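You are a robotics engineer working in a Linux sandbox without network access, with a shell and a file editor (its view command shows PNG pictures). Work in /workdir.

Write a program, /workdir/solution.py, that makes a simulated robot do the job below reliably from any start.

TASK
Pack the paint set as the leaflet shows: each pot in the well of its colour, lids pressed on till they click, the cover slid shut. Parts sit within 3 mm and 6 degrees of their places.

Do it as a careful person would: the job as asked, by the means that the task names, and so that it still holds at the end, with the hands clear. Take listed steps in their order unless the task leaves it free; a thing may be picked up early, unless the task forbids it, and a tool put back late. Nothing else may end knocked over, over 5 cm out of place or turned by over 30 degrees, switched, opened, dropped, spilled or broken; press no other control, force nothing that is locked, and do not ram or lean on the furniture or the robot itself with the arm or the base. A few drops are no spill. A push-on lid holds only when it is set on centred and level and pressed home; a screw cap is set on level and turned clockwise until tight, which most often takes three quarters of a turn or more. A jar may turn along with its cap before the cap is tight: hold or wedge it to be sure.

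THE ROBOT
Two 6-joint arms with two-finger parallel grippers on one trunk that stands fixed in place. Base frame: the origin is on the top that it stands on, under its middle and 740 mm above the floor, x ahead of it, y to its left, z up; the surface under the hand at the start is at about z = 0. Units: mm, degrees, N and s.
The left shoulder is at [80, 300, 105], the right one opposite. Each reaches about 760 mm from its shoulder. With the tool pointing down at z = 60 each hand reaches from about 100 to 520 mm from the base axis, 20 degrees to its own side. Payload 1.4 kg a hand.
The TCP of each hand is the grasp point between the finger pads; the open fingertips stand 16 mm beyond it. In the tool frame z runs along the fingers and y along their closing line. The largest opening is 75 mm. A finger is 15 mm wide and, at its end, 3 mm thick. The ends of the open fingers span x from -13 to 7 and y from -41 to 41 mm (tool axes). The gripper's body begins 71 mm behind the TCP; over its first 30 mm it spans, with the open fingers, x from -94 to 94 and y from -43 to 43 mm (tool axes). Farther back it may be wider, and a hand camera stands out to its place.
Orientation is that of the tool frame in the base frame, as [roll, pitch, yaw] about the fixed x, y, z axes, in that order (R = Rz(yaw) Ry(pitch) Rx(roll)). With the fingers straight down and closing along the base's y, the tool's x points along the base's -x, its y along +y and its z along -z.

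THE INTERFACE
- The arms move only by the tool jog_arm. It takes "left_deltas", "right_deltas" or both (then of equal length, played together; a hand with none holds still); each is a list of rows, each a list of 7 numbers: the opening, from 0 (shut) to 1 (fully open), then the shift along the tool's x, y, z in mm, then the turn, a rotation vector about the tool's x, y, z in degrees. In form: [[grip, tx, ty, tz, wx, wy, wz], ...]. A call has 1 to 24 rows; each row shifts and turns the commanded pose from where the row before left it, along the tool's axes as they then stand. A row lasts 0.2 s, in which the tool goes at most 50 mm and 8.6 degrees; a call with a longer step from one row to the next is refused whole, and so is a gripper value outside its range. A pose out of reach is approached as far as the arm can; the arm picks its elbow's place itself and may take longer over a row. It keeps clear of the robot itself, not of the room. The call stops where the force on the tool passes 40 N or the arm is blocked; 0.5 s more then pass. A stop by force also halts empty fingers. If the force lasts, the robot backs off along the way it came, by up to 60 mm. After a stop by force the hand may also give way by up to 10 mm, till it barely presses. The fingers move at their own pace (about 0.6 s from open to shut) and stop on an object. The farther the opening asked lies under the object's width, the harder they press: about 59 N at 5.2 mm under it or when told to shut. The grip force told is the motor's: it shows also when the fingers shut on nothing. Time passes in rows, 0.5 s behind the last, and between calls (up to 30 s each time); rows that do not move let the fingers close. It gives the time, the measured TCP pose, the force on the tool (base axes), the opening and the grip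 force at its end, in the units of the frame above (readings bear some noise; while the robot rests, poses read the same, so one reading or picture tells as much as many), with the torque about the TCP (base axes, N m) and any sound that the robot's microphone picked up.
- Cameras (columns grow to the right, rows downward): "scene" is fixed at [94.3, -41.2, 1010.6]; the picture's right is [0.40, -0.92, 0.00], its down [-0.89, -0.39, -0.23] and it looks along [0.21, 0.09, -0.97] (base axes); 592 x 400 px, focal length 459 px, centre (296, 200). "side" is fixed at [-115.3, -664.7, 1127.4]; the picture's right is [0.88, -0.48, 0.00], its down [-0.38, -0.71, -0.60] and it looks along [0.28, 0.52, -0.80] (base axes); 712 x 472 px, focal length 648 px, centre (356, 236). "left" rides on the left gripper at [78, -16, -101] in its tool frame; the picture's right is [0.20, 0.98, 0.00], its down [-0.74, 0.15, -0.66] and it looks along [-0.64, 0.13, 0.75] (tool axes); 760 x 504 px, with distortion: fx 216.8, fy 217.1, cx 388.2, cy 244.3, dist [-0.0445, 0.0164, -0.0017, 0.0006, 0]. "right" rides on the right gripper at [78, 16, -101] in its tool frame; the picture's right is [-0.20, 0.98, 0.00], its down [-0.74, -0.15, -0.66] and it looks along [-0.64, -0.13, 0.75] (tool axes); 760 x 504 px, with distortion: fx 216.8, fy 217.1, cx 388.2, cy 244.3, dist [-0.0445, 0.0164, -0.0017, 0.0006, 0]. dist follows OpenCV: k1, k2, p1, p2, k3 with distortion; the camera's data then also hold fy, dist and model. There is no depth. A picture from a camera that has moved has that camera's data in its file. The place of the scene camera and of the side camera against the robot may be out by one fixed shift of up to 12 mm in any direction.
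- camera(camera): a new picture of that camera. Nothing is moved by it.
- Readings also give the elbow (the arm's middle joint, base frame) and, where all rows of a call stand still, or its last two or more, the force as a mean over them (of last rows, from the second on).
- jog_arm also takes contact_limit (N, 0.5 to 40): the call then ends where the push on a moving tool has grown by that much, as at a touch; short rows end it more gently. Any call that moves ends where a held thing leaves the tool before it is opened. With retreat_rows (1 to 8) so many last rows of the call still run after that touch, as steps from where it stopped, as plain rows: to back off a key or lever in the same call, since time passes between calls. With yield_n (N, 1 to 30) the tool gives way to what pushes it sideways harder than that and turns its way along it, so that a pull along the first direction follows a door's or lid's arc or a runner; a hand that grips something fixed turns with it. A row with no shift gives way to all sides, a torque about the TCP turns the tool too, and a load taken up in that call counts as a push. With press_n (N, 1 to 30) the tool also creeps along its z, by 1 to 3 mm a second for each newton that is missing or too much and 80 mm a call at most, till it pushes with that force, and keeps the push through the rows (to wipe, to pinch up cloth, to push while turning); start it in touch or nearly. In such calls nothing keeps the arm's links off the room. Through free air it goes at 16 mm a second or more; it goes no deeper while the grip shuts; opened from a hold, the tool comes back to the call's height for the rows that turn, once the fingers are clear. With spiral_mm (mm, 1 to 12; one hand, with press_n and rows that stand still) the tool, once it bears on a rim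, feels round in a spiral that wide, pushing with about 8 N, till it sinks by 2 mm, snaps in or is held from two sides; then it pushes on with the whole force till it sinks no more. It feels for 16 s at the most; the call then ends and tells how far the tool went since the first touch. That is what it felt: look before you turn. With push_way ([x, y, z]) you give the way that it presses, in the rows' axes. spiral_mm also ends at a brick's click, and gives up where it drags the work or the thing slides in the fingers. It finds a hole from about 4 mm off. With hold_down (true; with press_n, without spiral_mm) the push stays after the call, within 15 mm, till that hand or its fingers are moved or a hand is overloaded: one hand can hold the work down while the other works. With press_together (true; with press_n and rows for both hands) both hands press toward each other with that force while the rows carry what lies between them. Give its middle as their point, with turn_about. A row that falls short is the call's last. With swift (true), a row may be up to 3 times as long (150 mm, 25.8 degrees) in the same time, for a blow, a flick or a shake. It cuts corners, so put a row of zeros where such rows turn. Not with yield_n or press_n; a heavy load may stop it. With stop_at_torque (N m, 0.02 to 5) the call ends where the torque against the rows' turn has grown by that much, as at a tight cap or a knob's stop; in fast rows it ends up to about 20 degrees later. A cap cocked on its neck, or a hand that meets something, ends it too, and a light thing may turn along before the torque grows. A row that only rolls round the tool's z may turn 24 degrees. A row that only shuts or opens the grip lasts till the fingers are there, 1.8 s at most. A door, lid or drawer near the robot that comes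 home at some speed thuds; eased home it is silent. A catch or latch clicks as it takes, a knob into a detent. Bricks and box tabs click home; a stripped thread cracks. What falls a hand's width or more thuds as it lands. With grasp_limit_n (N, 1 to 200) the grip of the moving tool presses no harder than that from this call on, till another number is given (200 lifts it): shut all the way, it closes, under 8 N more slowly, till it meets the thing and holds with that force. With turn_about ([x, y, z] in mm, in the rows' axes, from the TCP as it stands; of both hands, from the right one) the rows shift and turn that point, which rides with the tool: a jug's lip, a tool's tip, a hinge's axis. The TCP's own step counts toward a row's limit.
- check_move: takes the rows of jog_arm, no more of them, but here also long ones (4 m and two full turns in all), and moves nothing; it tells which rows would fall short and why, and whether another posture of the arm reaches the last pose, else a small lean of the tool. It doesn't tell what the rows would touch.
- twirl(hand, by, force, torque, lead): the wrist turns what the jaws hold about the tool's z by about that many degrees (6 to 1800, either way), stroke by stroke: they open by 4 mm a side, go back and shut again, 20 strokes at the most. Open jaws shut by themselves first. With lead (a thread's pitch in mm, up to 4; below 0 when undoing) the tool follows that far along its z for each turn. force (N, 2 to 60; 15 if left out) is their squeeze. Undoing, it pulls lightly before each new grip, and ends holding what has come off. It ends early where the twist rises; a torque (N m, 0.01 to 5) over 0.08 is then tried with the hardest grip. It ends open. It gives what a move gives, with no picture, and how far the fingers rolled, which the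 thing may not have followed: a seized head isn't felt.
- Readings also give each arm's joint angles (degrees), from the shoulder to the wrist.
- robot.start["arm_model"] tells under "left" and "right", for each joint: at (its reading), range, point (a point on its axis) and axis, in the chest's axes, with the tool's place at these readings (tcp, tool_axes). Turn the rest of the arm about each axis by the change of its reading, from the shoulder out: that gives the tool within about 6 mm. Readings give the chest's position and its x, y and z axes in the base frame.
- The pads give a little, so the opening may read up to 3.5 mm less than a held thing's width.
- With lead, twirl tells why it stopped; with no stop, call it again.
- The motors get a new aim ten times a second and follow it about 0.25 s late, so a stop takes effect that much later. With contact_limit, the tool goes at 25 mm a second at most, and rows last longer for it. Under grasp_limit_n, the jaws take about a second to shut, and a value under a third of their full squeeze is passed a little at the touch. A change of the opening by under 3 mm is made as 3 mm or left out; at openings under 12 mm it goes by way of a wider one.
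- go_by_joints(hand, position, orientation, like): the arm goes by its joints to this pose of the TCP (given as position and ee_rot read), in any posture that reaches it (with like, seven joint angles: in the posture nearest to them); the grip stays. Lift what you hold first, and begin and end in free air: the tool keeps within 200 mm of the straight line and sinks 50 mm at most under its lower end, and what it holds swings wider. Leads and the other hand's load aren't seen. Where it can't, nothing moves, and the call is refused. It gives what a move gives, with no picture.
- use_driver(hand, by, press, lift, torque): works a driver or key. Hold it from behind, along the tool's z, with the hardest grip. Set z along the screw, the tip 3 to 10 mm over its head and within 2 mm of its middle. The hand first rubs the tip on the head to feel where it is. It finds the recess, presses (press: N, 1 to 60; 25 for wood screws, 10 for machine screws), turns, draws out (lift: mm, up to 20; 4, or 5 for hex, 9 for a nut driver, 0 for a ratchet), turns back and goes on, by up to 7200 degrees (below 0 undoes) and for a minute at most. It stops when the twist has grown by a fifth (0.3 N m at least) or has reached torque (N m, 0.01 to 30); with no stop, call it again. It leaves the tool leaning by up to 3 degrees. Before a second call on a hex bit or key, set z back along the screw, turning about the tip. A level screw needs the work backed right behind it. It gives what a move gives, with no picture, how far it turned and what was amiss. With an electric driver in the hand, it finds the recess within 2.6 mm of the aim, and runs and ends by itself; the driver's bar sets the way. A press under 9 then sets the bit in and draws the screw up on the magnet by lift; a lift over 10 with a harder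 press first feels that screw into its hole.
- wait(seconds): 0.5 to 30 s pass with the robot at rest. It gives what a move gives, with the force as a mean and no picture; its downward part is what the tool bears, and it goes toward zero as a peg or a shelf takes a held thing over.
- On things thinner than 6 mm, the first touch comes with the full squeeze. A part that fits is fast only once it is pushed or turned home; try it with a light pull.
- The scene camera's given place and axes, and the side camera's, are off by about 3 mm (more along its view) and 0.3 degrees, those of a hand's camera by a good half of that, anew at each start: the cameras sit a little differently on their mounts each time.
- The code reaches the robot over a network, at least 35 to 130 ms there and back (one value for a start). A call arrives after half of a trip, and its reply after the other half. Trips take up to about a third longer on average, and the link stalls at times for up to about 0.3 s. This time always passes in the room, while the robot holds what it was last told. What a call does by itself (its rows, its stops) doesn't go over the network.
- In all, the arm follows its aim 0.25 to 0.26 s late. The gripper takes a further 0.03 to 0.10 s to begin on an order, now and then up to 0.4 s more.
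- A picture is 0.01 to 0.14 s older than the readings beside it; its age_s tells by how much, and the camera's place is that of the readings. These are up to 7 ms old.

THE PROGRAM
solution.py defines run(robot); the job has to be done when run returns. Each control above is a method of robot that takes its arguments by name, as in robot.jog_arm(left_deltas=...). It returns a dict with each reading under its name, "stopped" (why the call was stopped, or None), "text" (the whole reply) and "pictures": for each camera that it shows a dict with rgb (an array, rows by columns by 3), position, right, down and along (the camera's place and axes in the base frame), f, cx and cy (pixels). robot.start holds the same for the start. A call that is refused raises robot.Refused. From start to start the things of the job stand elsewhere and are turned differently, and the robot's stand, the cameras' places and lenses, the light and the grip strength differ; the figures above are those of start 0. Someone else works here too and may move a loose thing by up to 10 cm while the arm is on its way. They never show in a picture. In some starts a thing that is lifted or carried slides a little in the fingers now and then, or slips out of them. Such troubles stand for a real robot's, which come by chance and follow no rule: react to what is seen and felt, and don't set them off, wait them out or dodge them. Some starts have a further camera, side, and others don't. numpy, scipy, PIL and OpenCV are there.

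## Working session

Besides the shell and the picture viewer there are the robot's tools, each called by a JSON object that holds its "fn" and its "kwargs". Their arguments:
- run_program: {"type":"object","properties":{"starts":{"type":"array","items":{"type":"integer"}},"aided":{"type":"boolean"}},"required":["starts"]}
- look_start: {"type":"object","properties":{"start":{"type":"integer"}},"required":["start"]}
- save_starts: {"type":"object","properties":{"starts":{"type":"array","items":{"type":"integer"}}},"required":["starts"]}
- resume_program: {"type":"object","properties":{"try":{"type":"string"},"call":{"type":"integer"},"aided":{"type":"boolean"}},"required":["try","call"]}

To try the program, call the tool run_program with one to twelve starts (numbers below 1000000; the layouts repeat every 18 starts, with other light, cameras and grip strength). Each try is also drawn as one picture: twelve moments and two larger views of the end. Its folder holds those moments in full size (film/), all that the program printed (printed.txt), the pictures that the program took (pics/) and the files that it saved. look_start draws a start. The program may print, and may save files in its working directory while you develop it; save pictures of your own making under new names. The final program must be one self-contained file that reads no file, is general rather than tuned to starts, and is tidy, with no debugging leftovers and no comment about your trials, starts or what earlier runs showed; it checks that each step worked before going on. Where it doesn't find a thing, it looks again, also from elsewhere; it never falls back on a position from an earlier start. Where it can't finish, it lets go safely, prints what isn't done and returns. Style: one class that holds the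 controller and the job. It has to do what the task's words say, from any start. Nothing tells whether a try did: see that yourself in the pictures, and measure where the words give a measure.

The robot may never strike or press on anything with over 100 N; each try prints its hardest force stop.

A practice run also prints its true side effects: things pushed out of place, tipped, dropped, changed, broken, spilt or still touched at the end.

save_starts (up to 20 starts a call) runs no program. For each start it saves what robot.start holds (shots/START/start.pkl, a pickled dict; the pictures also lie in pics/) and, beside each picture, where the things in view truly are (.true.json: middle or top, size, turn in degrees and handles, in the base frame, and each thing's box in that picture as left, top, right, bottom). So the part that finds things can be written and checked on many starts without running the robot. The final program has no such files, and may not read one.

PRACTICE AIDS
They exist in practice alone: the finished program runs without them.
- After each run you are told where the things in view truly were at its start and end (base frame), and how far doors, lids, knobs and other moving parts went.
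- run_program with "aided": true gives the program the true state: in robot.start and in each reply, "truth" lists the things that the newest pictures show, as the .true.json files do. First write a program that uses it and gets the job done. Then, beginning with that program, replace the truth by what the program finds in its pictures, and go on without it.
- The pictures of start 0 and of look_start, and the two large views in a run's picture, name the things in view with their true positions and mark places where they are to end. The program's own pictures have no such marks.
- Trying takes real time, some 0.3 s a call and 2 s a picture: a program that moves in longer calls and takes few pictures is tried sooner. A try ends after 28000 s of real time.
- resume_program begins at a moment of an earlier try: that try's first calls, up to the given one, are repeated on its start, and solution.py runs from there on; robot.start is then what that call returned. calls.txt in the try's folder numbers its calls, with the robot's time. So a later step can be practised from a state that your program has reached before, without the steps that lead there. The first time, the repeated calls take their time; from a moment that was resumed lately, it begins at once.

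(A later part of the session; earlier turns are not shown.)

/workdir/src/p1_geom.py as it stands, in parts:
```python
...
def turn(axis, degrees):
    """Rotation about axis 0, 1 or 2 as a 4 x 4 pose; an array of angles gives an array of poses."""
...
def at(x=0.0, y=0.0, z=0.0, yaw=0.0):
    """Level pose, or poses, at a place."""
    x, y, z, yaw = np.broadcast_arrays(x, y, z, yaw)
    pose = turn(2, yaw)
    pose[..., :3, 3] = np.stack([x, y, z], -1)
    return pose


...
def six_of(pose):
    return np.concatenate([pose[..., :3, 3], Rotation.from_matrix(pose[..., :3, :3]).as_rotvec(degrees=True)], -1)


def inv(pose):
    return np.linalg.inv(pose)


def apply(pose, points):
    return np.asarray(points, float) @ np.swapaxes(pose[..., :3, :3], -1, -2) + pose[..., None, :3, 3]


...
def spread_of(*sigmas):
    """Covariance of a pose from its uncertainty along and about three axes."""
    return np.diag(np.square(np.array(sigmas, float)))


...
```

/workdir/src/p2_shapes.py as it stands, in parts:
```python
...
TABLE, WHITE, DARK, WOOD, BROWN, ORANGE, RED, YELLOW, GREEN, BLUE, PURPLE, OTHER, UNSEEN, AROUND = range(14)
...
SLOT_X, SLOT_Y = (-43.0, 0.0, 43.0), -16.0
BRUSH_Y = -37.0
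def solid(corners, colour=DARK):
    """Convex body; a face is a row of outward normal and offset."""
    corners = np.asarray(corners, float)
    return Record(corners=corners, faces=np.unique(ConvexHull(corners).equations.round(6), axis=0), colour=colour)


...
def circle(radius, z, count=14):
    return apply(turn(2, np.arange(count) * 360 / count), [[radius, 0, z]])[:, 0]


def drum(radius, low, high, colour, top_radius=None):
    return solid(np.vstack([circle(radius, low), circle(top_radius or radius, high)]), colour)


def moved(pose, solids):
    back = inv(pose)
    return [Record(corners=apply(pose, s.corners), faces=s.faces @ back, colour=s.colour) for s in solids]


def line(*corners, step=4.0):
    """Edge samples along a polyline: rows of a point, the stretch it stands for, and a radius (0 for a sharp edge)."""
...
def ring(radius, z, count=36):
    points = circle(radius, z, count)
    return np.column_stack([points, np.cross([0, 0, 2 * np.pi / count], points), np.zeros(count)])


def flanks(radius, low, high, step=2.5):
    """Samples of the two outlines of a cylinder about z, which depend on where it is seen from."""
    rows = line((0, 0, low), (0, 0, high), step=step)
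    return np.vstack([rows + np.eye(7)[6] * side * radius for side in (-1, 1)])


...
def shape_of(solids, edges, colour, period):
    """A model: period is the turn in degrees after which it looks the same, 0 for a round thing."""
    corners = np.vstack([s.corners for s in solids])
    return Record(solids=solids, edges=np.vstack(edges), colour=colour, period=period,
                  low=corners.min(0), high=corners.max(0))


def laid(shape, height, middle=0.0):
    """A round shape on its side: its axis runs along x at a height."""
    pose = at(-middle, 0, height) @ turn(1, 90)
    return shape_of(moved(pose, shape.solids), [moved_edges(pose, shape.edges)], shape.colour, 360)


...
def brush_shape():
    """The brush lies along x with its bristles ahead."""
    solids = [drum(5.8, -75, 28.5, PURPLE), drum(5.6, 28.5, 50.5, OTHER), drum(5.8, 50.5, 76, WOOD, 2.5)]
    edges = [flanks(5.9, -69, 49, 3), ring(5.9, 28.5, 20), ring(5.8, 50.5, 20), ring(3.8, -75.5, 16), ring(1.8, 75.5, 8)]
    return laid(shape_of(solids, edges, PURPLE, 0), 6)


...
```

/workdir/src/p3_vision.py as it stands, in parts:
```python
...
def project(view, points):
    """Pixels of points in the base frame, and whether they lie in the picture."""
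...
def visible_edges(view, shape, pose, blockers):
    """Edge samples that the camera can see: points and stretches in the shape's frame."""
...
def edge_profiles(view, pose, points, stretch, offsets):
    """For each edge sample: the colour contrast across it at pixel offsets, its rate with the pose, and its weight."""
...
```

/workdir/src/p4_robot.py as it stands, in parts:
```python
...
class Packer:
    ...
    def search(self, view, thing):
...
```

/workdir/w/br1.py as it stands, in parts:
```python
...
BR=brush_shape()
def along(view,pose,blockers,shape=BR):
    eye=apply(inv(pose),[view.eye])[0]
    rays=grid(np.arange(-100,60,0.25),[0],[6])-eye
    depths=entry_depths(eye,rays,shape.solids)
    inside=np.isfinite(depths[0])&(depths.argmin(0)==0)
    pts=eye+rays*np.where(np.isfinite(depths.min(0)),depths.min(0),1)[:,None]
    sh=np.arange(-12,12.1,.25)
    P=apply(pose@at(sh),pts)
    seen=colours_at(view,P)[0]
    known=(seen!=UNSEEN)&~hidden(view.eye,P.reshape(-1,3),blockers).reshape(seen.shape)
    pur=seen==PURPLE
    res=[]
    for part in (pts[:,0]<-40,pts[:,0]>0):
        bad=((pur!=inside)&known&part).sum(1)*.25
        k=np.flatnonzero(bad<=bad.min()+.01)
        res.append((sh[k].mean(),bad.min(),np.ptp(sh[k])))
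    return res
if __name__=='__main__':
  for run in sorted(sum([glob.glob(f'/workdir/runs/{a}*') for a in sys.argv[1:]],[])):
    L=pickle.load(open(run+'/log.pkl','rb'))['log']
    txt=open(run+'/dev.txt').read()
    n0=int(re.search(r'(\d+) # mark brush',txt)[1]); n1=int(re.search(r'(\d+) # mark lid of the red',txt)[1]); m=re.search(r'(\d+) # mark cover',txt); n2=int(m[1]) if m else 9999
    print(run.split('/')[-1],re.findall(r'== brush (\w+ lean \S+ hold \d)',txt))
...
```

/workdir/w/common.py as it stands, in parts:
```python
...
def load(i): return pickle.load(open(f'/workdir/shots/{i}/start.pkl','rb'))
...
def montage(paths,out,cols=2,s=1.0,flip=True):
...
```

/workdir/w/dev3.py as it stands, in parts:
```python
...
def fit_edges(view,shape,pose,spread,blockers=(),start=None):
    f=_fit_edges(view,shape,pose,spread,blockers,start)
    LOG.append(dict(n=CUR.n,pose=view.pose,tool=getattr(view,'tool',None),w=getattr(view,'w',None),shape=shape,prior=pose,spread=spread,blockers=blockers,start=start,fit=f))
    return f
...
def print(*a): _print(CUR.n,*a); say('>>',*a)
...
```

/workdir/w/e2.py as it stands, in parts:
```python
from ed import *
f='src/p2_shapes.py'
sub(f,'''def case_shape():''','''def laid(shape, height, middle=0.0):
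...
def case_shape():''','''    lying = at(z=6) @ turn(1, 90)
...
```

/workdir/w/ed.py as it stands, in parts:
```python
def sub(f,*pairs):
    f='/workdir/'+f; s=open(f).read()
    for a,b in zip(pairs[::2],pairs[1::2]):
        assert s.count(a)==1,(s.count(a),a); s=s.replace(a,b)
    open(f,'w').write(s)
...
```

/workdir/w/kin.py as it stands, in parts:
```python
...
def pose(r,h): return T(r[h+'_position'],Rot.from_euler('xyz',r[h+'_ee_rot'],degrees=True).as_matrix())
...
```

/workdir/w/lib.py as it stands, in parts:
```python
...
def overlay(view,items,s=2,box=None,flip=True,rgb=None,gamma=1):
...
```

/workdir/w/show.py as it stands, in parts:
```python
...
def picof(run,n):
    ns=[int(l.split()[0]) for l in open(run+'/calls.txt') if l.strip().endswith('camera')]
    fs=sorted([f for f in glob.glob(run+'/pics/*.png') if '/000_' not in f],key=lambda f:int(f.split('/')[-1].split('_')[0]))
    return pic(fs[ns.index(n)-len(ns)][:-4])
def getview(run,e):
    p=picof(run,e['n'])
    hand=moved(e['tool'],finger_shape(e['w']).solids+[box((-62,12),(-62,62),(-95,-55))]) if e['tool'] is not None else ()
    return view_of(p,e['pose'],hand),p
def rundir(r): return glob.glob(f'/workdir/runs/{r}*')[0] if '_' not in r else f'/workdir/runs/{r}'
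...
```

View /workdir/w/m.png

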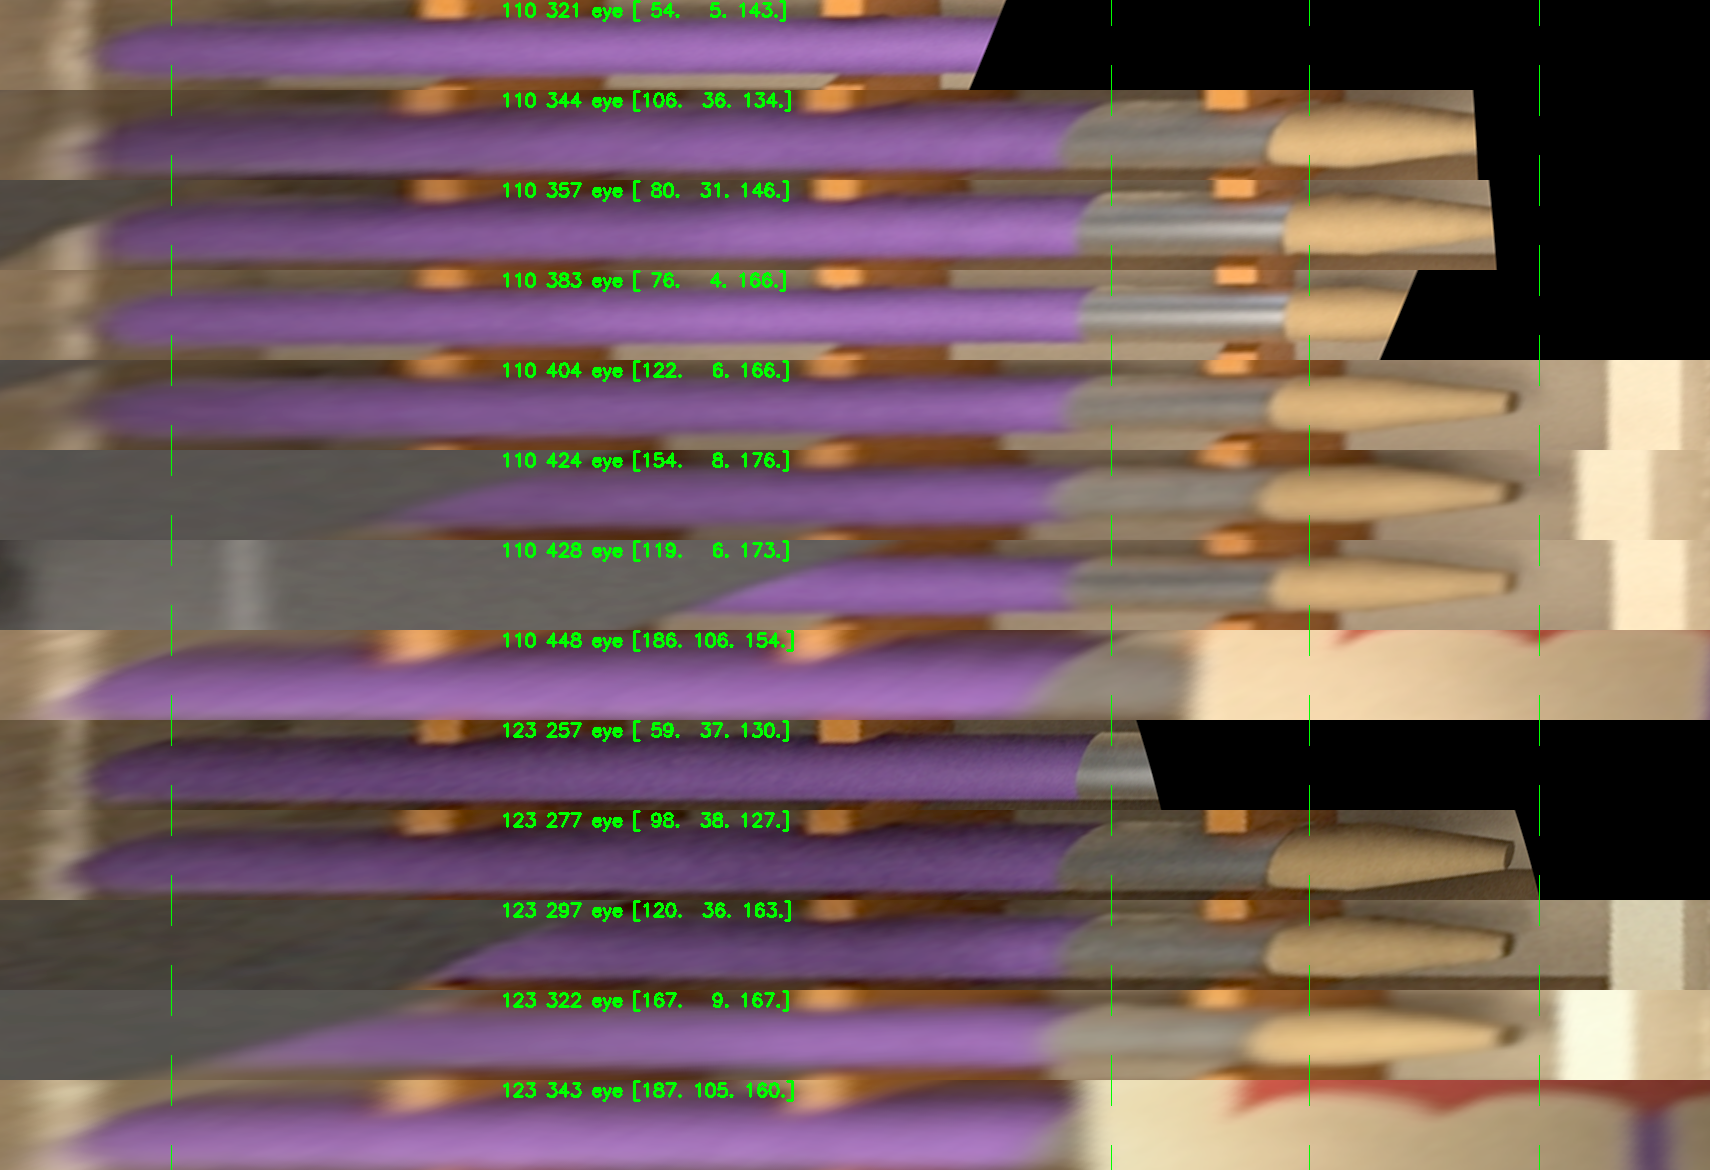

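```bash
cd /workdir/w; cat > br4.py <<'EOF'
from show import *
import re
lathe=[drum(3.6,-76,-70,PURPLE,5.8),drum(5.8,-70,30,PURPLE),drum(5.6,30,52,OTHER),drum(5.6,52,76,WOOD,1.7)]
feats=dict(butt=(3.8,-76),f0=(5.9,30),f1=(5.7,52),tip=(1.9,76))
def ringx(v,pose,r,x,blockers):
    sh=laid(shape_of(lathe,[ring(r,x+.1*np.sign(x)*(abs(x)>70),32)],PURPLE,0),6)
    pts,st=visible_edges(v,sh,pose,blockers)
    if len(pts)<10: return np.nan
    ds=np.arange(-3,3.01,.1); sc=[]
    for d in ds:
        c,_,w=edge_profiles(v,pose@at(d),pts,st,np.array([0.]))
        sc.append((np.minimum(c[:,0],60)*w).sum()/w.sum())
    k=int(np.argmax(sc))
    return x+ds[k] if 0<k<len(ds)-1 else np.nan
from br1 import along
for run in sorted(sum([glob.glob(f'/workdir/runs/{a}*') for a in sys.argv[1:]],[])):
    L=pickle.load(open(run+'/log.pkl','rb'))['log']; txt=open(run+'/dev.txt').read()
    m=re.search(r'(\d+) # mark lid of the red',txt)
    if not m: continue
    n1=int(m[1]); m=re.search(r'(\d+) # mark cover',txt); n2=int(m[1]) if m else 9999
    items=[]
    for n in sorted({e['n'] for e in L if n1<e['n']<=n2 and len(e['shape'].solids)>30}):
        e=max([e for e in L if e['n']==n and len(e['shape'].solids)>30],key=lambda e:e['fit'].score); v,p=getview(run,e)
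        B=list(e['blockers'])+moved(e['fit'].pose,case_shape().solids); pose=e['fit'].pose@at(0,BRUSH_Y,23)
        a=along(v,pose,B)[1]
        items.append((v,pose,B,a[0] if a[1]<3 and a[2]<1.5 else np.nan))
    d0=np.nanmedian([i[3] for i in items])-2
    R=np.array([[ringx(v,pose@at(d0),r,x,B)+d0 for r,x in feats.values()]+[apply(inv(pose),[v.eye])[0,0]] for v,pose,B,_ in items])
    med=np.nanmedian(R,0)
    print(run.split('/')[-1],'eye x %4.0f'%med[4],med[:4].round(1),'n',np.isfinite(R[:,:4]).sum(0),'sd',np.nanstd(R[:,:4],0).round(1),' diffs',np.diff(med[:4]).round(1),flush=True)
EOF
python br4.py 040 038_start110 038_start111 038_start112 038_start113 038_start114 2>/dev/null
```

```text
038_start110 eye x   90 [-79.6  27.   49.1  72.8] n [ 6 11 11  5] sd [1.5 0.1 0.1 0.3]  diffs [106.6  22.1  23.7]
038_start111 eye x  106 [-74.4  31.8  54.2  76.4] n [ 3 11 10  2] sd [0.7 0.4 0.8 1.4]  diffs [106.2  22.4  22.1]
038_start112 eye x   95 [-78.8  29.1  51.7  75. ] n [ 7 13  8  5] sd [1.2 0.2 0.5 0.1]  diffs [107.8  22.6  23.3]
038_start113 eye x  156 [-77.6  30.1  53.   75.8] n [ 3 11  8  1] sd [0.7 1.1 0.4 0. ]  diffs [107.7  22.9  22.8]
038_start114 eye x    8 [-76.9  29.1  51.5  75.3] n [4 7 7 5] sd [0.2 0.3 0.2 0.3]  diffs [106.   22.4  23.8]
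040_start120 eye x  -86 [-70.8  35.2  58.2  80.6] n [4 8 6 1] sd [0.1 0.9 1.  0. ]  diffs [106.   23.   22.4]
040_start121 eye x  101 [-78.   28.4  50.6  74.2] n [5 7 7 4] sd [0.7 0.2 0.3 0.2]  diffs [106.5  22.1  23.6]
040_start122 eye x   -1 [-76.9  28.9  51.1  75.3] n [5 6 6 2] sd [0.1 0.2 0.4 0.2]  diffs [105.8  22.2  24.2]
040_start123 eye x  109 [-80.3  26.6  49.1  72.5] n [3 8 6 4] sd [0.5 0.1 0.7 0.1]  diffs [106.9  22.4  23.5]
040_start126 eye x   72 [-76.9  29.   51.2  74.6] n [ 6 13 14  8] sd [0.9 0.3 0.8 0.5]  diffs [105.8  22.3  23.4]
040_start127 eye x   76 [-74.8  31.6  53.6  77.7] n [9 8 7 4] sd [1.  0.3 0.4 0.6]  diffs [106.4  22.1  24. ]
040_start128 eye x   96 [-79.2  28.4  51.   74.5] n [7 7 4 3] sd [1.3 0.1 0.7 0.1]  diffs [107.6  22.6  23.5]
040_start129 eye x -101 [-74.6  30.8  52.9  77. ] n [3 8 7 4] sd [0.2 0.6 0.9 0.2]  diffs [105.4  22.1  24.1]
040_start130 eye x  107 [-77.1  29.4  51.8  75.2] n [ 3 13 10  9] sd [1.3 0.2 0.4 0.8]  diffs [106.5  22.4  23.4]
040_start131 eye x  -30 [-78.3  27.8  50.   73.9] n [ 3 10 10  7] sd [0.5 0.6 0.7 0.2]  diffs [106.1  22.2  23.9]
040_start132 eye x   44 [-77.2  29.   51.1  75.1] n [7 8 8 5] sd [0.5 0.3 0.3 0.3]  diffs [106.2  22.1  24. ]
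040_start133 eye x  -81 [-77.9  28.1  50.1  74.6] n [5 3 4 2] sd [0.8 0.1 0.2 0.5]  diffs [106.   22.   24.6]
```

```bash
cd /workdir/w; cat > br5.py <<'EOF'
from show import *
run=rundir('040_start120'); ims=[]
for n in (229,235):
    p=picof(run,n); K=np.array([[p['f'],0,p['cx']],[0,p['fy'],p['cy']],[0,0,1]])
    im=cv2.undistort(p['rgb'],K,np.array(p['dist']))[::-1,::-1]
    ims.append(cv2.resize(np.ascontiguousarray(im[100:400,100:380]),None,fx=3.3,fy=3.3,interpolation=cv2.INTER_CUBIC))
montage(ims,'m.png',2,1,False)
EOF
python br5.py; ls ../runs/007_start0/pics | head -3; ls ../pics | head
```

```text
000_left.json
000_left.png
000_right.json
```

View /workdir/w/m.png

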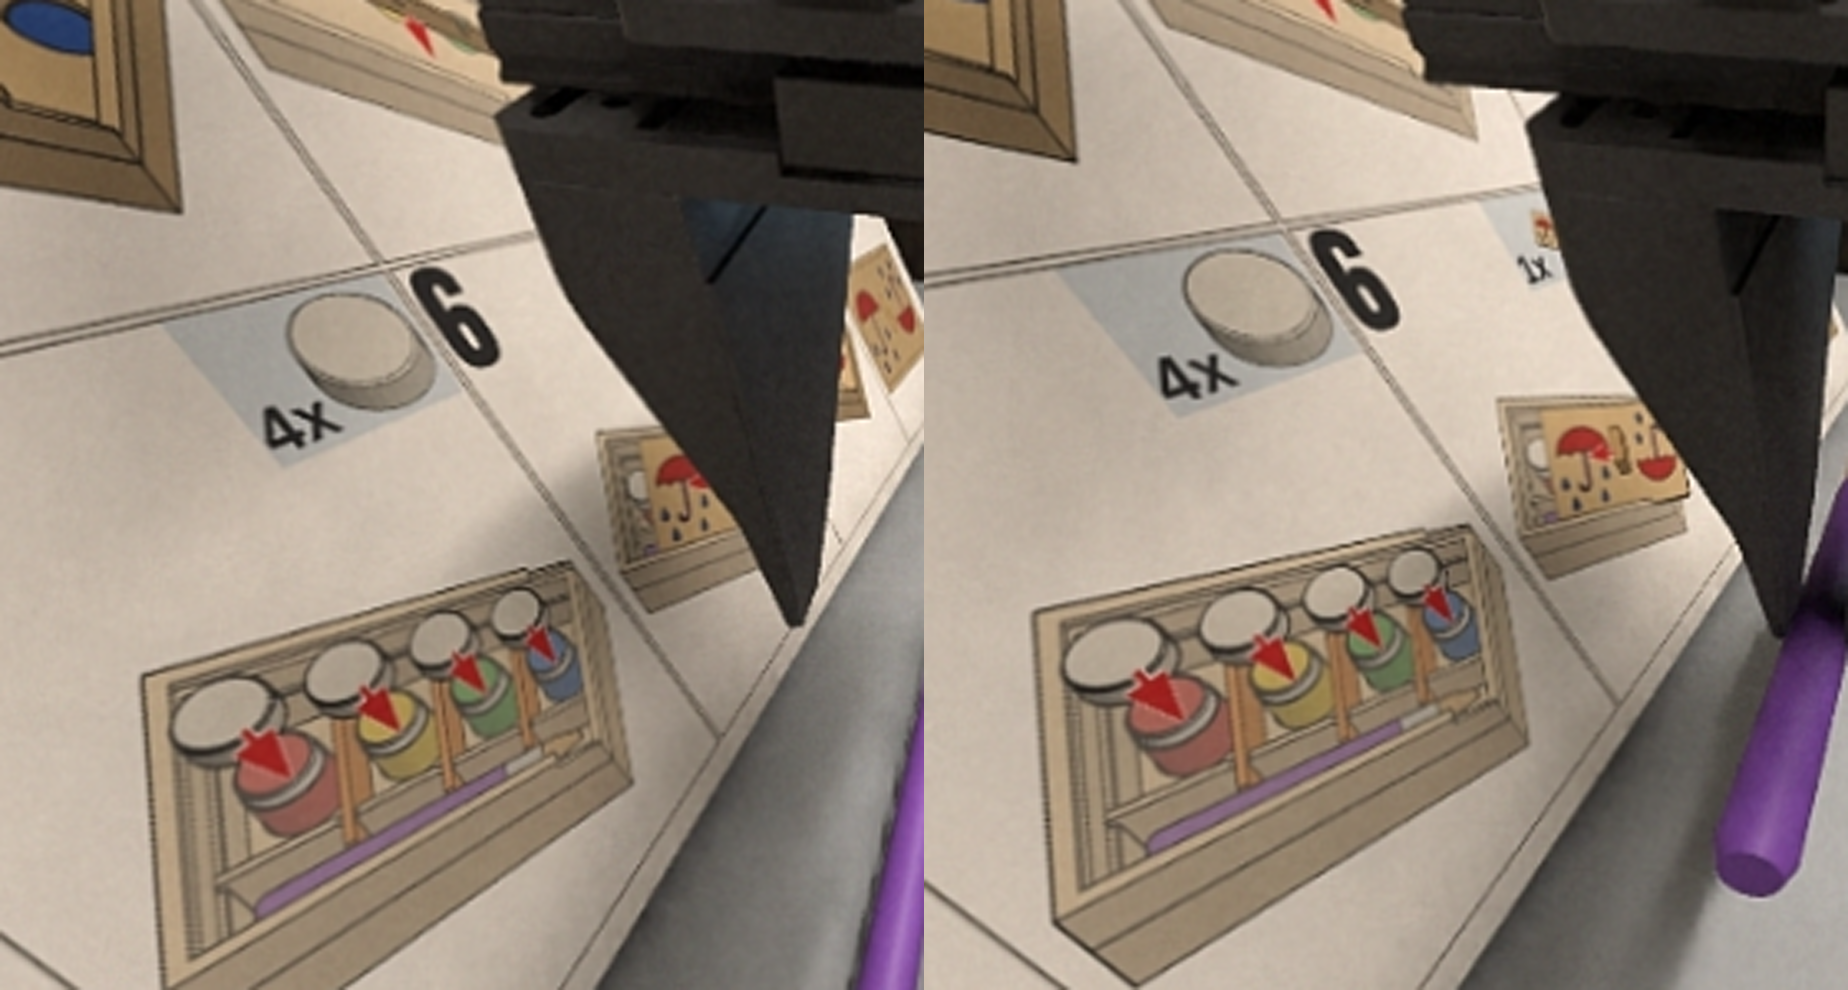

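```bash
cd /workdir/w; cat > br6.py <<'EOF'
from show import *
run=rundir('040_start120'); p=picof(run,235); K=np.array([[p['f'],0,p['cx']],[0,p['fy'],p['cy']],[0,0,1]])
im=cv2.undistort(p['rgb'],K,np.array(p['dist']))[::-1,::-1]
im=cv2.resize(np.ascontiguousarray(im[100:400,100:380]),None,fx=3.3,fy=3.3,interpolation=cv2.INTER_CUBIC)
X=np.array([(-95,65,53),(-95,-65,53),(-95,-65,0),(95,-65,0),(95,-65,49),(95,65,49),(66,65,53),(66,-65,53),(-87.8,57.8,53),(-87.8,-57.8,53)],float)
U=np.array([(1032,610),(1056,918),(1137,986),(1528,742),(1492,700),(1470,525),(1421,528),(1452,715),(1060,621),(1080,889)],float)-(924,0)
A=[]
for x,(u,v) in zip(np.c_[X/100,np.ones(len(X))],U/500): A+=[[*x,0,0,0,0,*(-u*x)],[0,0,0,0,*x,*(-v*x)]]
P=np.linalg.svd(np.array(A))[2][-1].reshape(3,4)
def pr(X): h=np.c_[np.array(X)/100,np.ones(len(X))]@P.T; return h[:,:2]/h[:,2:]*500
print((pr(X)-U).round(1).T)
s=3.4; z=cv2.resize(im[510:990,90:620],None,fx=s,fy=s,interpolation=cv2.INTER_CUBIC)
def draw(Q,c):
    for u in pr(Q): cv2.circle(z,tuple(((u-(90,510))*s).round().astype(int)),2,c,-1)
for r,x in ((3.8,-76),(6,30),(6,52),(1.8,76)): draw(apply(at(0,-37,29)@turn(1,90),circle(r,x,40)),(0,255,0))
for x in SLOT_X:
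    for d in (-2,2): draw(line((x+d,-29,32),(x+d,55,32))[:,:3],(0,0,255))
draw(line((-87.6,-14,32),(87.6,-14,32))[:,:3],(0,0,255)); draw(X,(255,0,0))
montage([z],'m.png',1,1,False)
EOF
python br6.py
```

```text
[[-0.5 -1.3  0.6 -0.3  2.  -2.1  2.5 -2.  -0.   1.1]
 [ 0.5  0.6  0.5 -0.1 -0.9 -0.9  0.9  1.6 -0.3 -2. ]]
```

View /workdir/w/m.png

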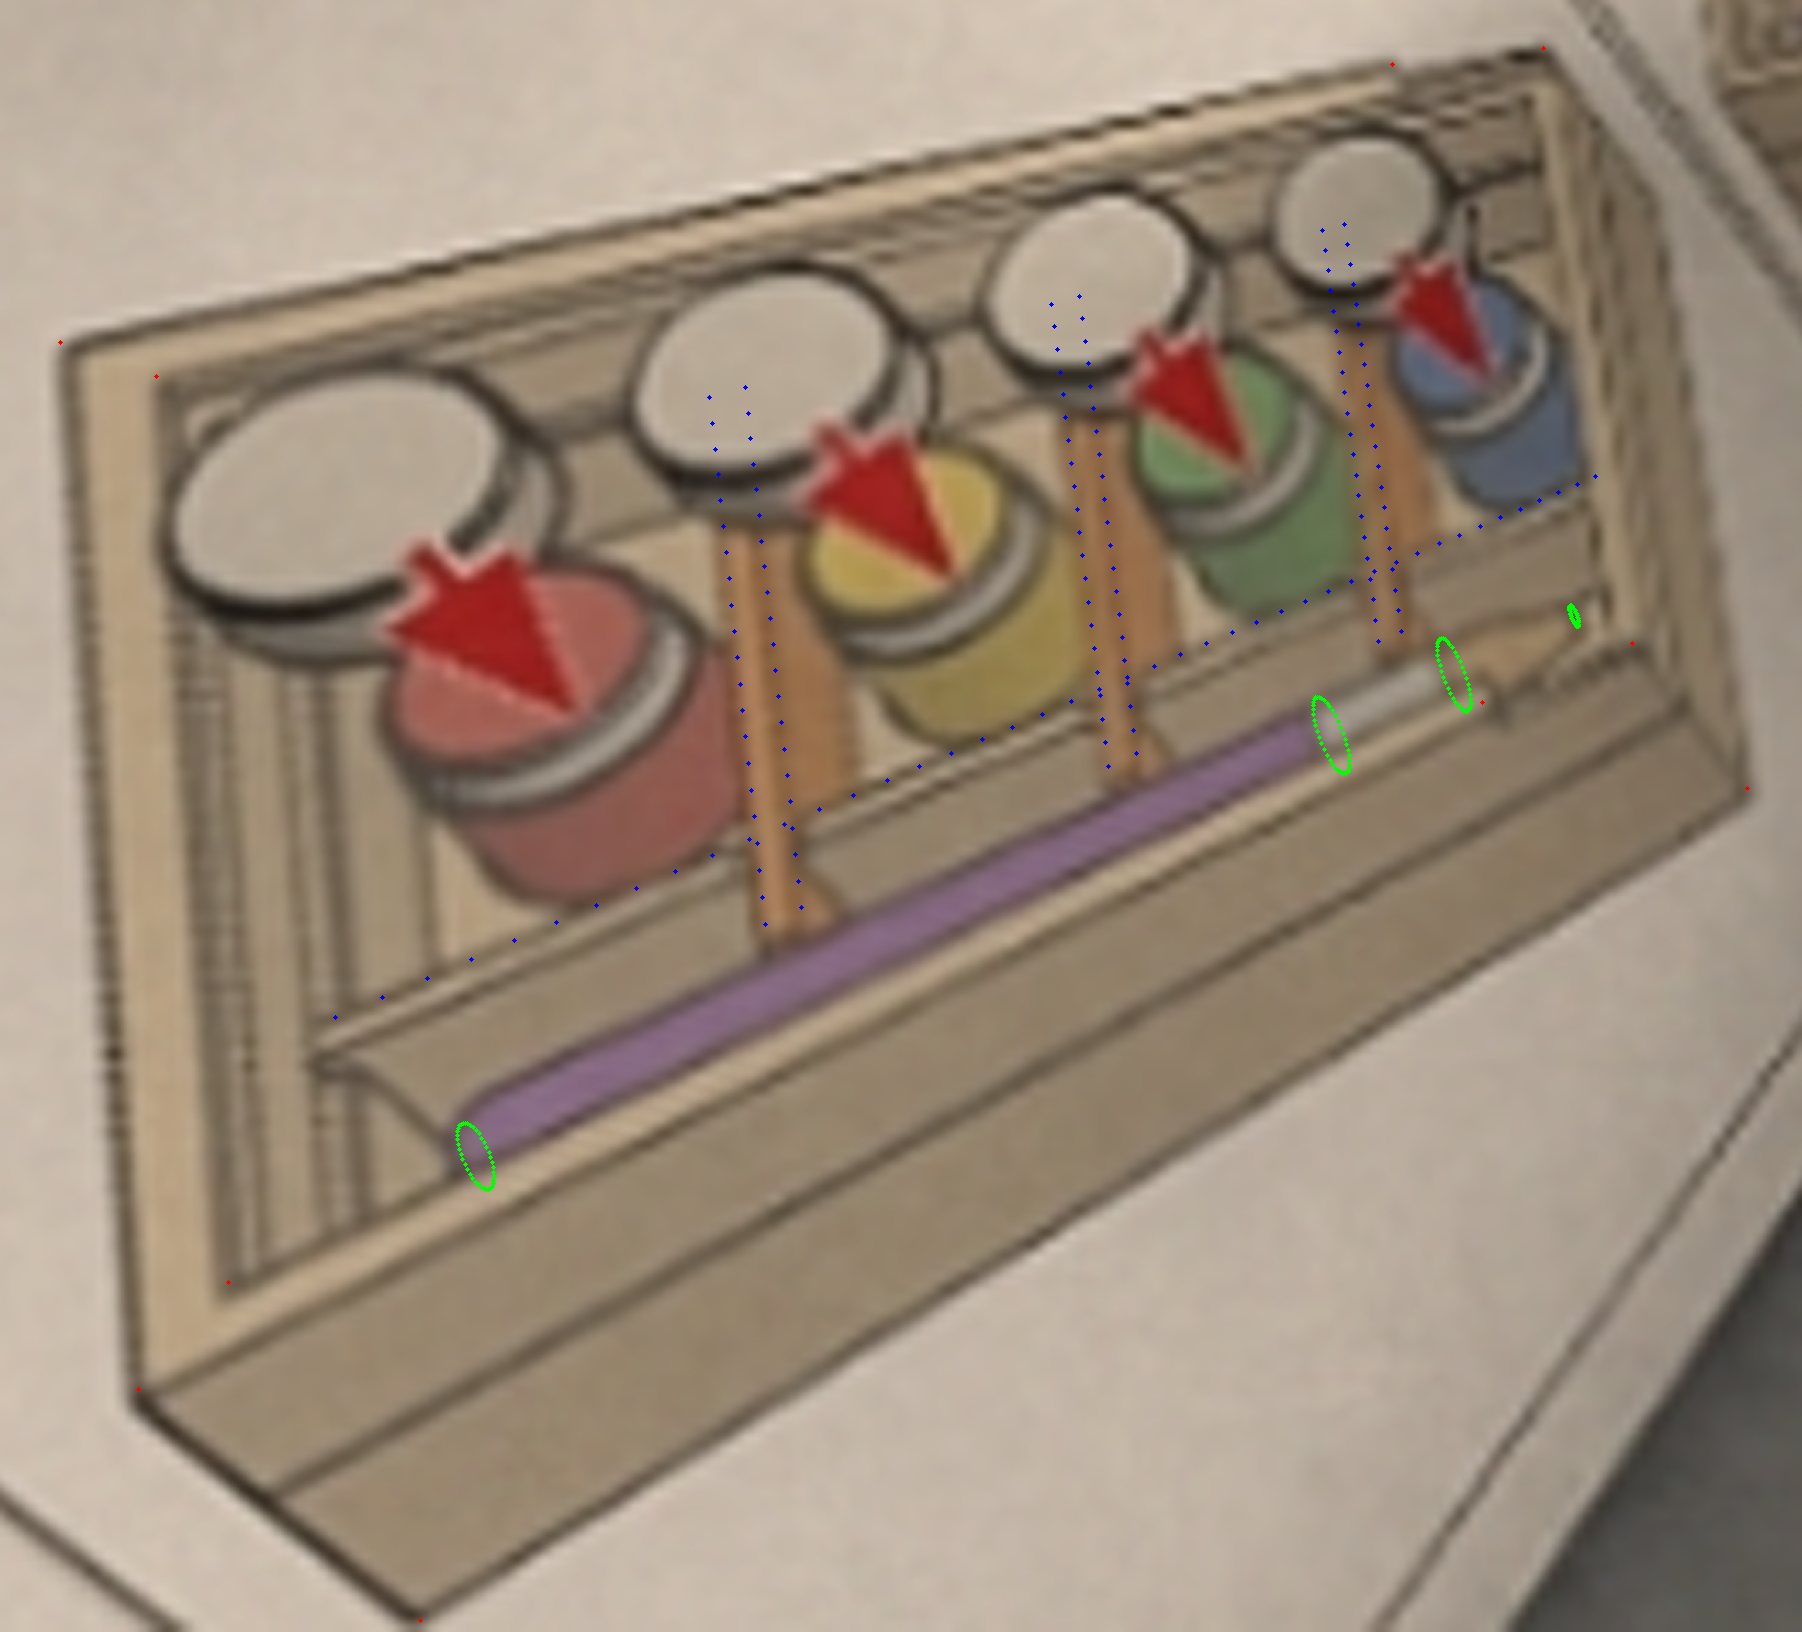

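```bash
cd /workdir/w; cat ed.py; cat > e10.py <<'EOF'
from ed import *
sub('src/p2_shapes.py','''    solids = [drum(5.8, -75, 28.5, PURPLE), drum(5.6, 28.5, 50.5, OTHER), drum(5.8, 50.5, 76, WOOD, 2.5)]
    edges = [flanks(5.9, -69, 49, 3), ring(5.9, 28.5, 20), ring(5.8, 50.5, 20), ring(3.8, -75.5, 16), ring(1.8, 75.5, 8)]
''','''    solids = [lathed(PURPLE, (3.8, -76), (5.9, -71), (5.9, 30)), drum(5.6, 30, 52, OTHER),
              lathed(WOOD, (5.6, 52), (5.9, 59), (1.8, 76))]
    edges = [flanks(5.9, -69, 50, 3), ring(3.8, -76, 16), ring(5.9, 30, 20), ring(5.8, 52.1, 20), ring(1.8, 76, 8)]
''','''def drum(radius, low, high, colour, top_radius=None):
    return solid(np.vstack([circle(radius, low), circle(top_radius or radius, high)]), colour)
''','''def lathed(colour, *outline):
    """Round body about z, from pairs of radius and height."""
    return solid(np.vstack([circle(radius, z) for radius, z in outline]), colour)


def drum(radius, low, high, colour):
    return lathed(colour, (radius, low), (radius, high))
''')
EOF
python e10.py; grep -n 'drum(' ../src/*.py | grep -v 'def drum' | cut -c1-170
cat > br7.py <<'EOF'
from show import *
ims=[]
for spec in sys.argv[1:]:
    r,n,d=spec.split(':'); n=int(n); run=rundir(r); L=pickle.load(open(run+'/log.pkl','rb'))['log']
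    es=[e for e in L if e['n']==n and e['shape'].colour==PURPLE]
    e=max(es,key=lambda e:e['fit'].score); v,p=getview(run,e); B=brush_shape()
    f=fit_edges(v,B,e['fit'].pose@at(float(d)),spread_of(1.5,1,1,.3,.3,.3),e['blockers']); print(spec,six_of(inv(e['fit'].pose)@f.pose),f.count,f.share)
    c=project(v,apply(f.pose,[(-66 if float(d)>1 else 58,0,6)]))[0][0].astype(int); box_=(c[0]-55,c[1]-55,c[0]+55,c[1]+55)
    im=overlay(v,[(B,f.pose,e['blockers'])],8,box_,flip=False,rgb=p['rgb'],gamma=.75)
    for s in B.solids:
        h=cv2.convexHull((((project(v,apply(f.pose,s.corners))[0]-box_[:2])+.5)*8-.5).round().astype(np.int32)); cv2.polylines(im,[h],True,(0,255,0),1)
    ims.append(im)
montage(ims,'m.png',2,1,False)
EOF
python br7.py 038_start110:297:-1.5 040_start123:244:-1.5 040_start120:231:4 040_start120:235:1.1
```

```text
def sub(f,*pairs):
    f='/workdir/'+f; s=open(f).read()
    for a,b in zip(pairs[::2],pairs[1::2]):
        assert s.count(a)==1,(s.count(a),a); s=s.replace(a,b)
    open(f,'w').write(s)
def between(f,a,b,new):
    f='/workdir/'+f; s=open(f).read(); i=s.index(a); j=s.index(b,i) if b else len(s)
    open(f,'w').write(s[:i]+new+s[j:])
../src/p2_shapes.py:101:        solids += moved(at(x, WELL_Y), [drum(15, FLOOR - 1, FLOOR + 0.1, colour)])
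../src/p2_shapes.py:124:    solids = [drum(14.8, 0, 24.2, colour), drum(13.9, 24.2, 30.6, WHITE), drum(12.3, 30.6, 31.4, colour)]
../src/p2_shapes.py:130:    return shape_of([drum(16, 0, 10, WHITE)], [ring(16.05, 0), ring(16.05, 10, 48), flanks(16, 1, 9)], WHITE, 0)
../src/p2_shapes.py:135:    solids = [lathed(PURPLE, (3.8, -76), (5.9, -71), (5.9, 30)), drum(5.6, 30, 52, OTHER),
../src/p2_shapes.py:168:    solids = [drum(48, 0, 70, OTHER), solid(np.vstack([circle(27, 60), circle(27, 600) - (180, 0, 0)]), OTHER)]
../src/p2_shapes.py:170:        solids += moved(at(*base), [box((-37, 37), (-101, 101), (0, 4), OTHER), drum(42, 0, 110, OTHER)])
../src/p4_robot.py:286:        blockers += [moved(pose, [drum(44, 0, 9, OTHER)])[0] for pose in shunned]
038_start110:297:-1.5 [-1.66 -0.08  0.45  0.    0.53  0.08] 116 0.8841956358335711
040_start123:244:-1.5 [-1.54 -0.03 -0.05  0.   -0.11 -0.02] 40 0.9332593480085292
040_start120:231:4 [ 4.88 -0.05  0.44  0.   -0.25 -0.03] 124 0.8137135329921673
040_start120:235:1.1 [ 0.51  0.09 -0.3  -0.    0.2   0.08] 55 0.8274588470704188
```

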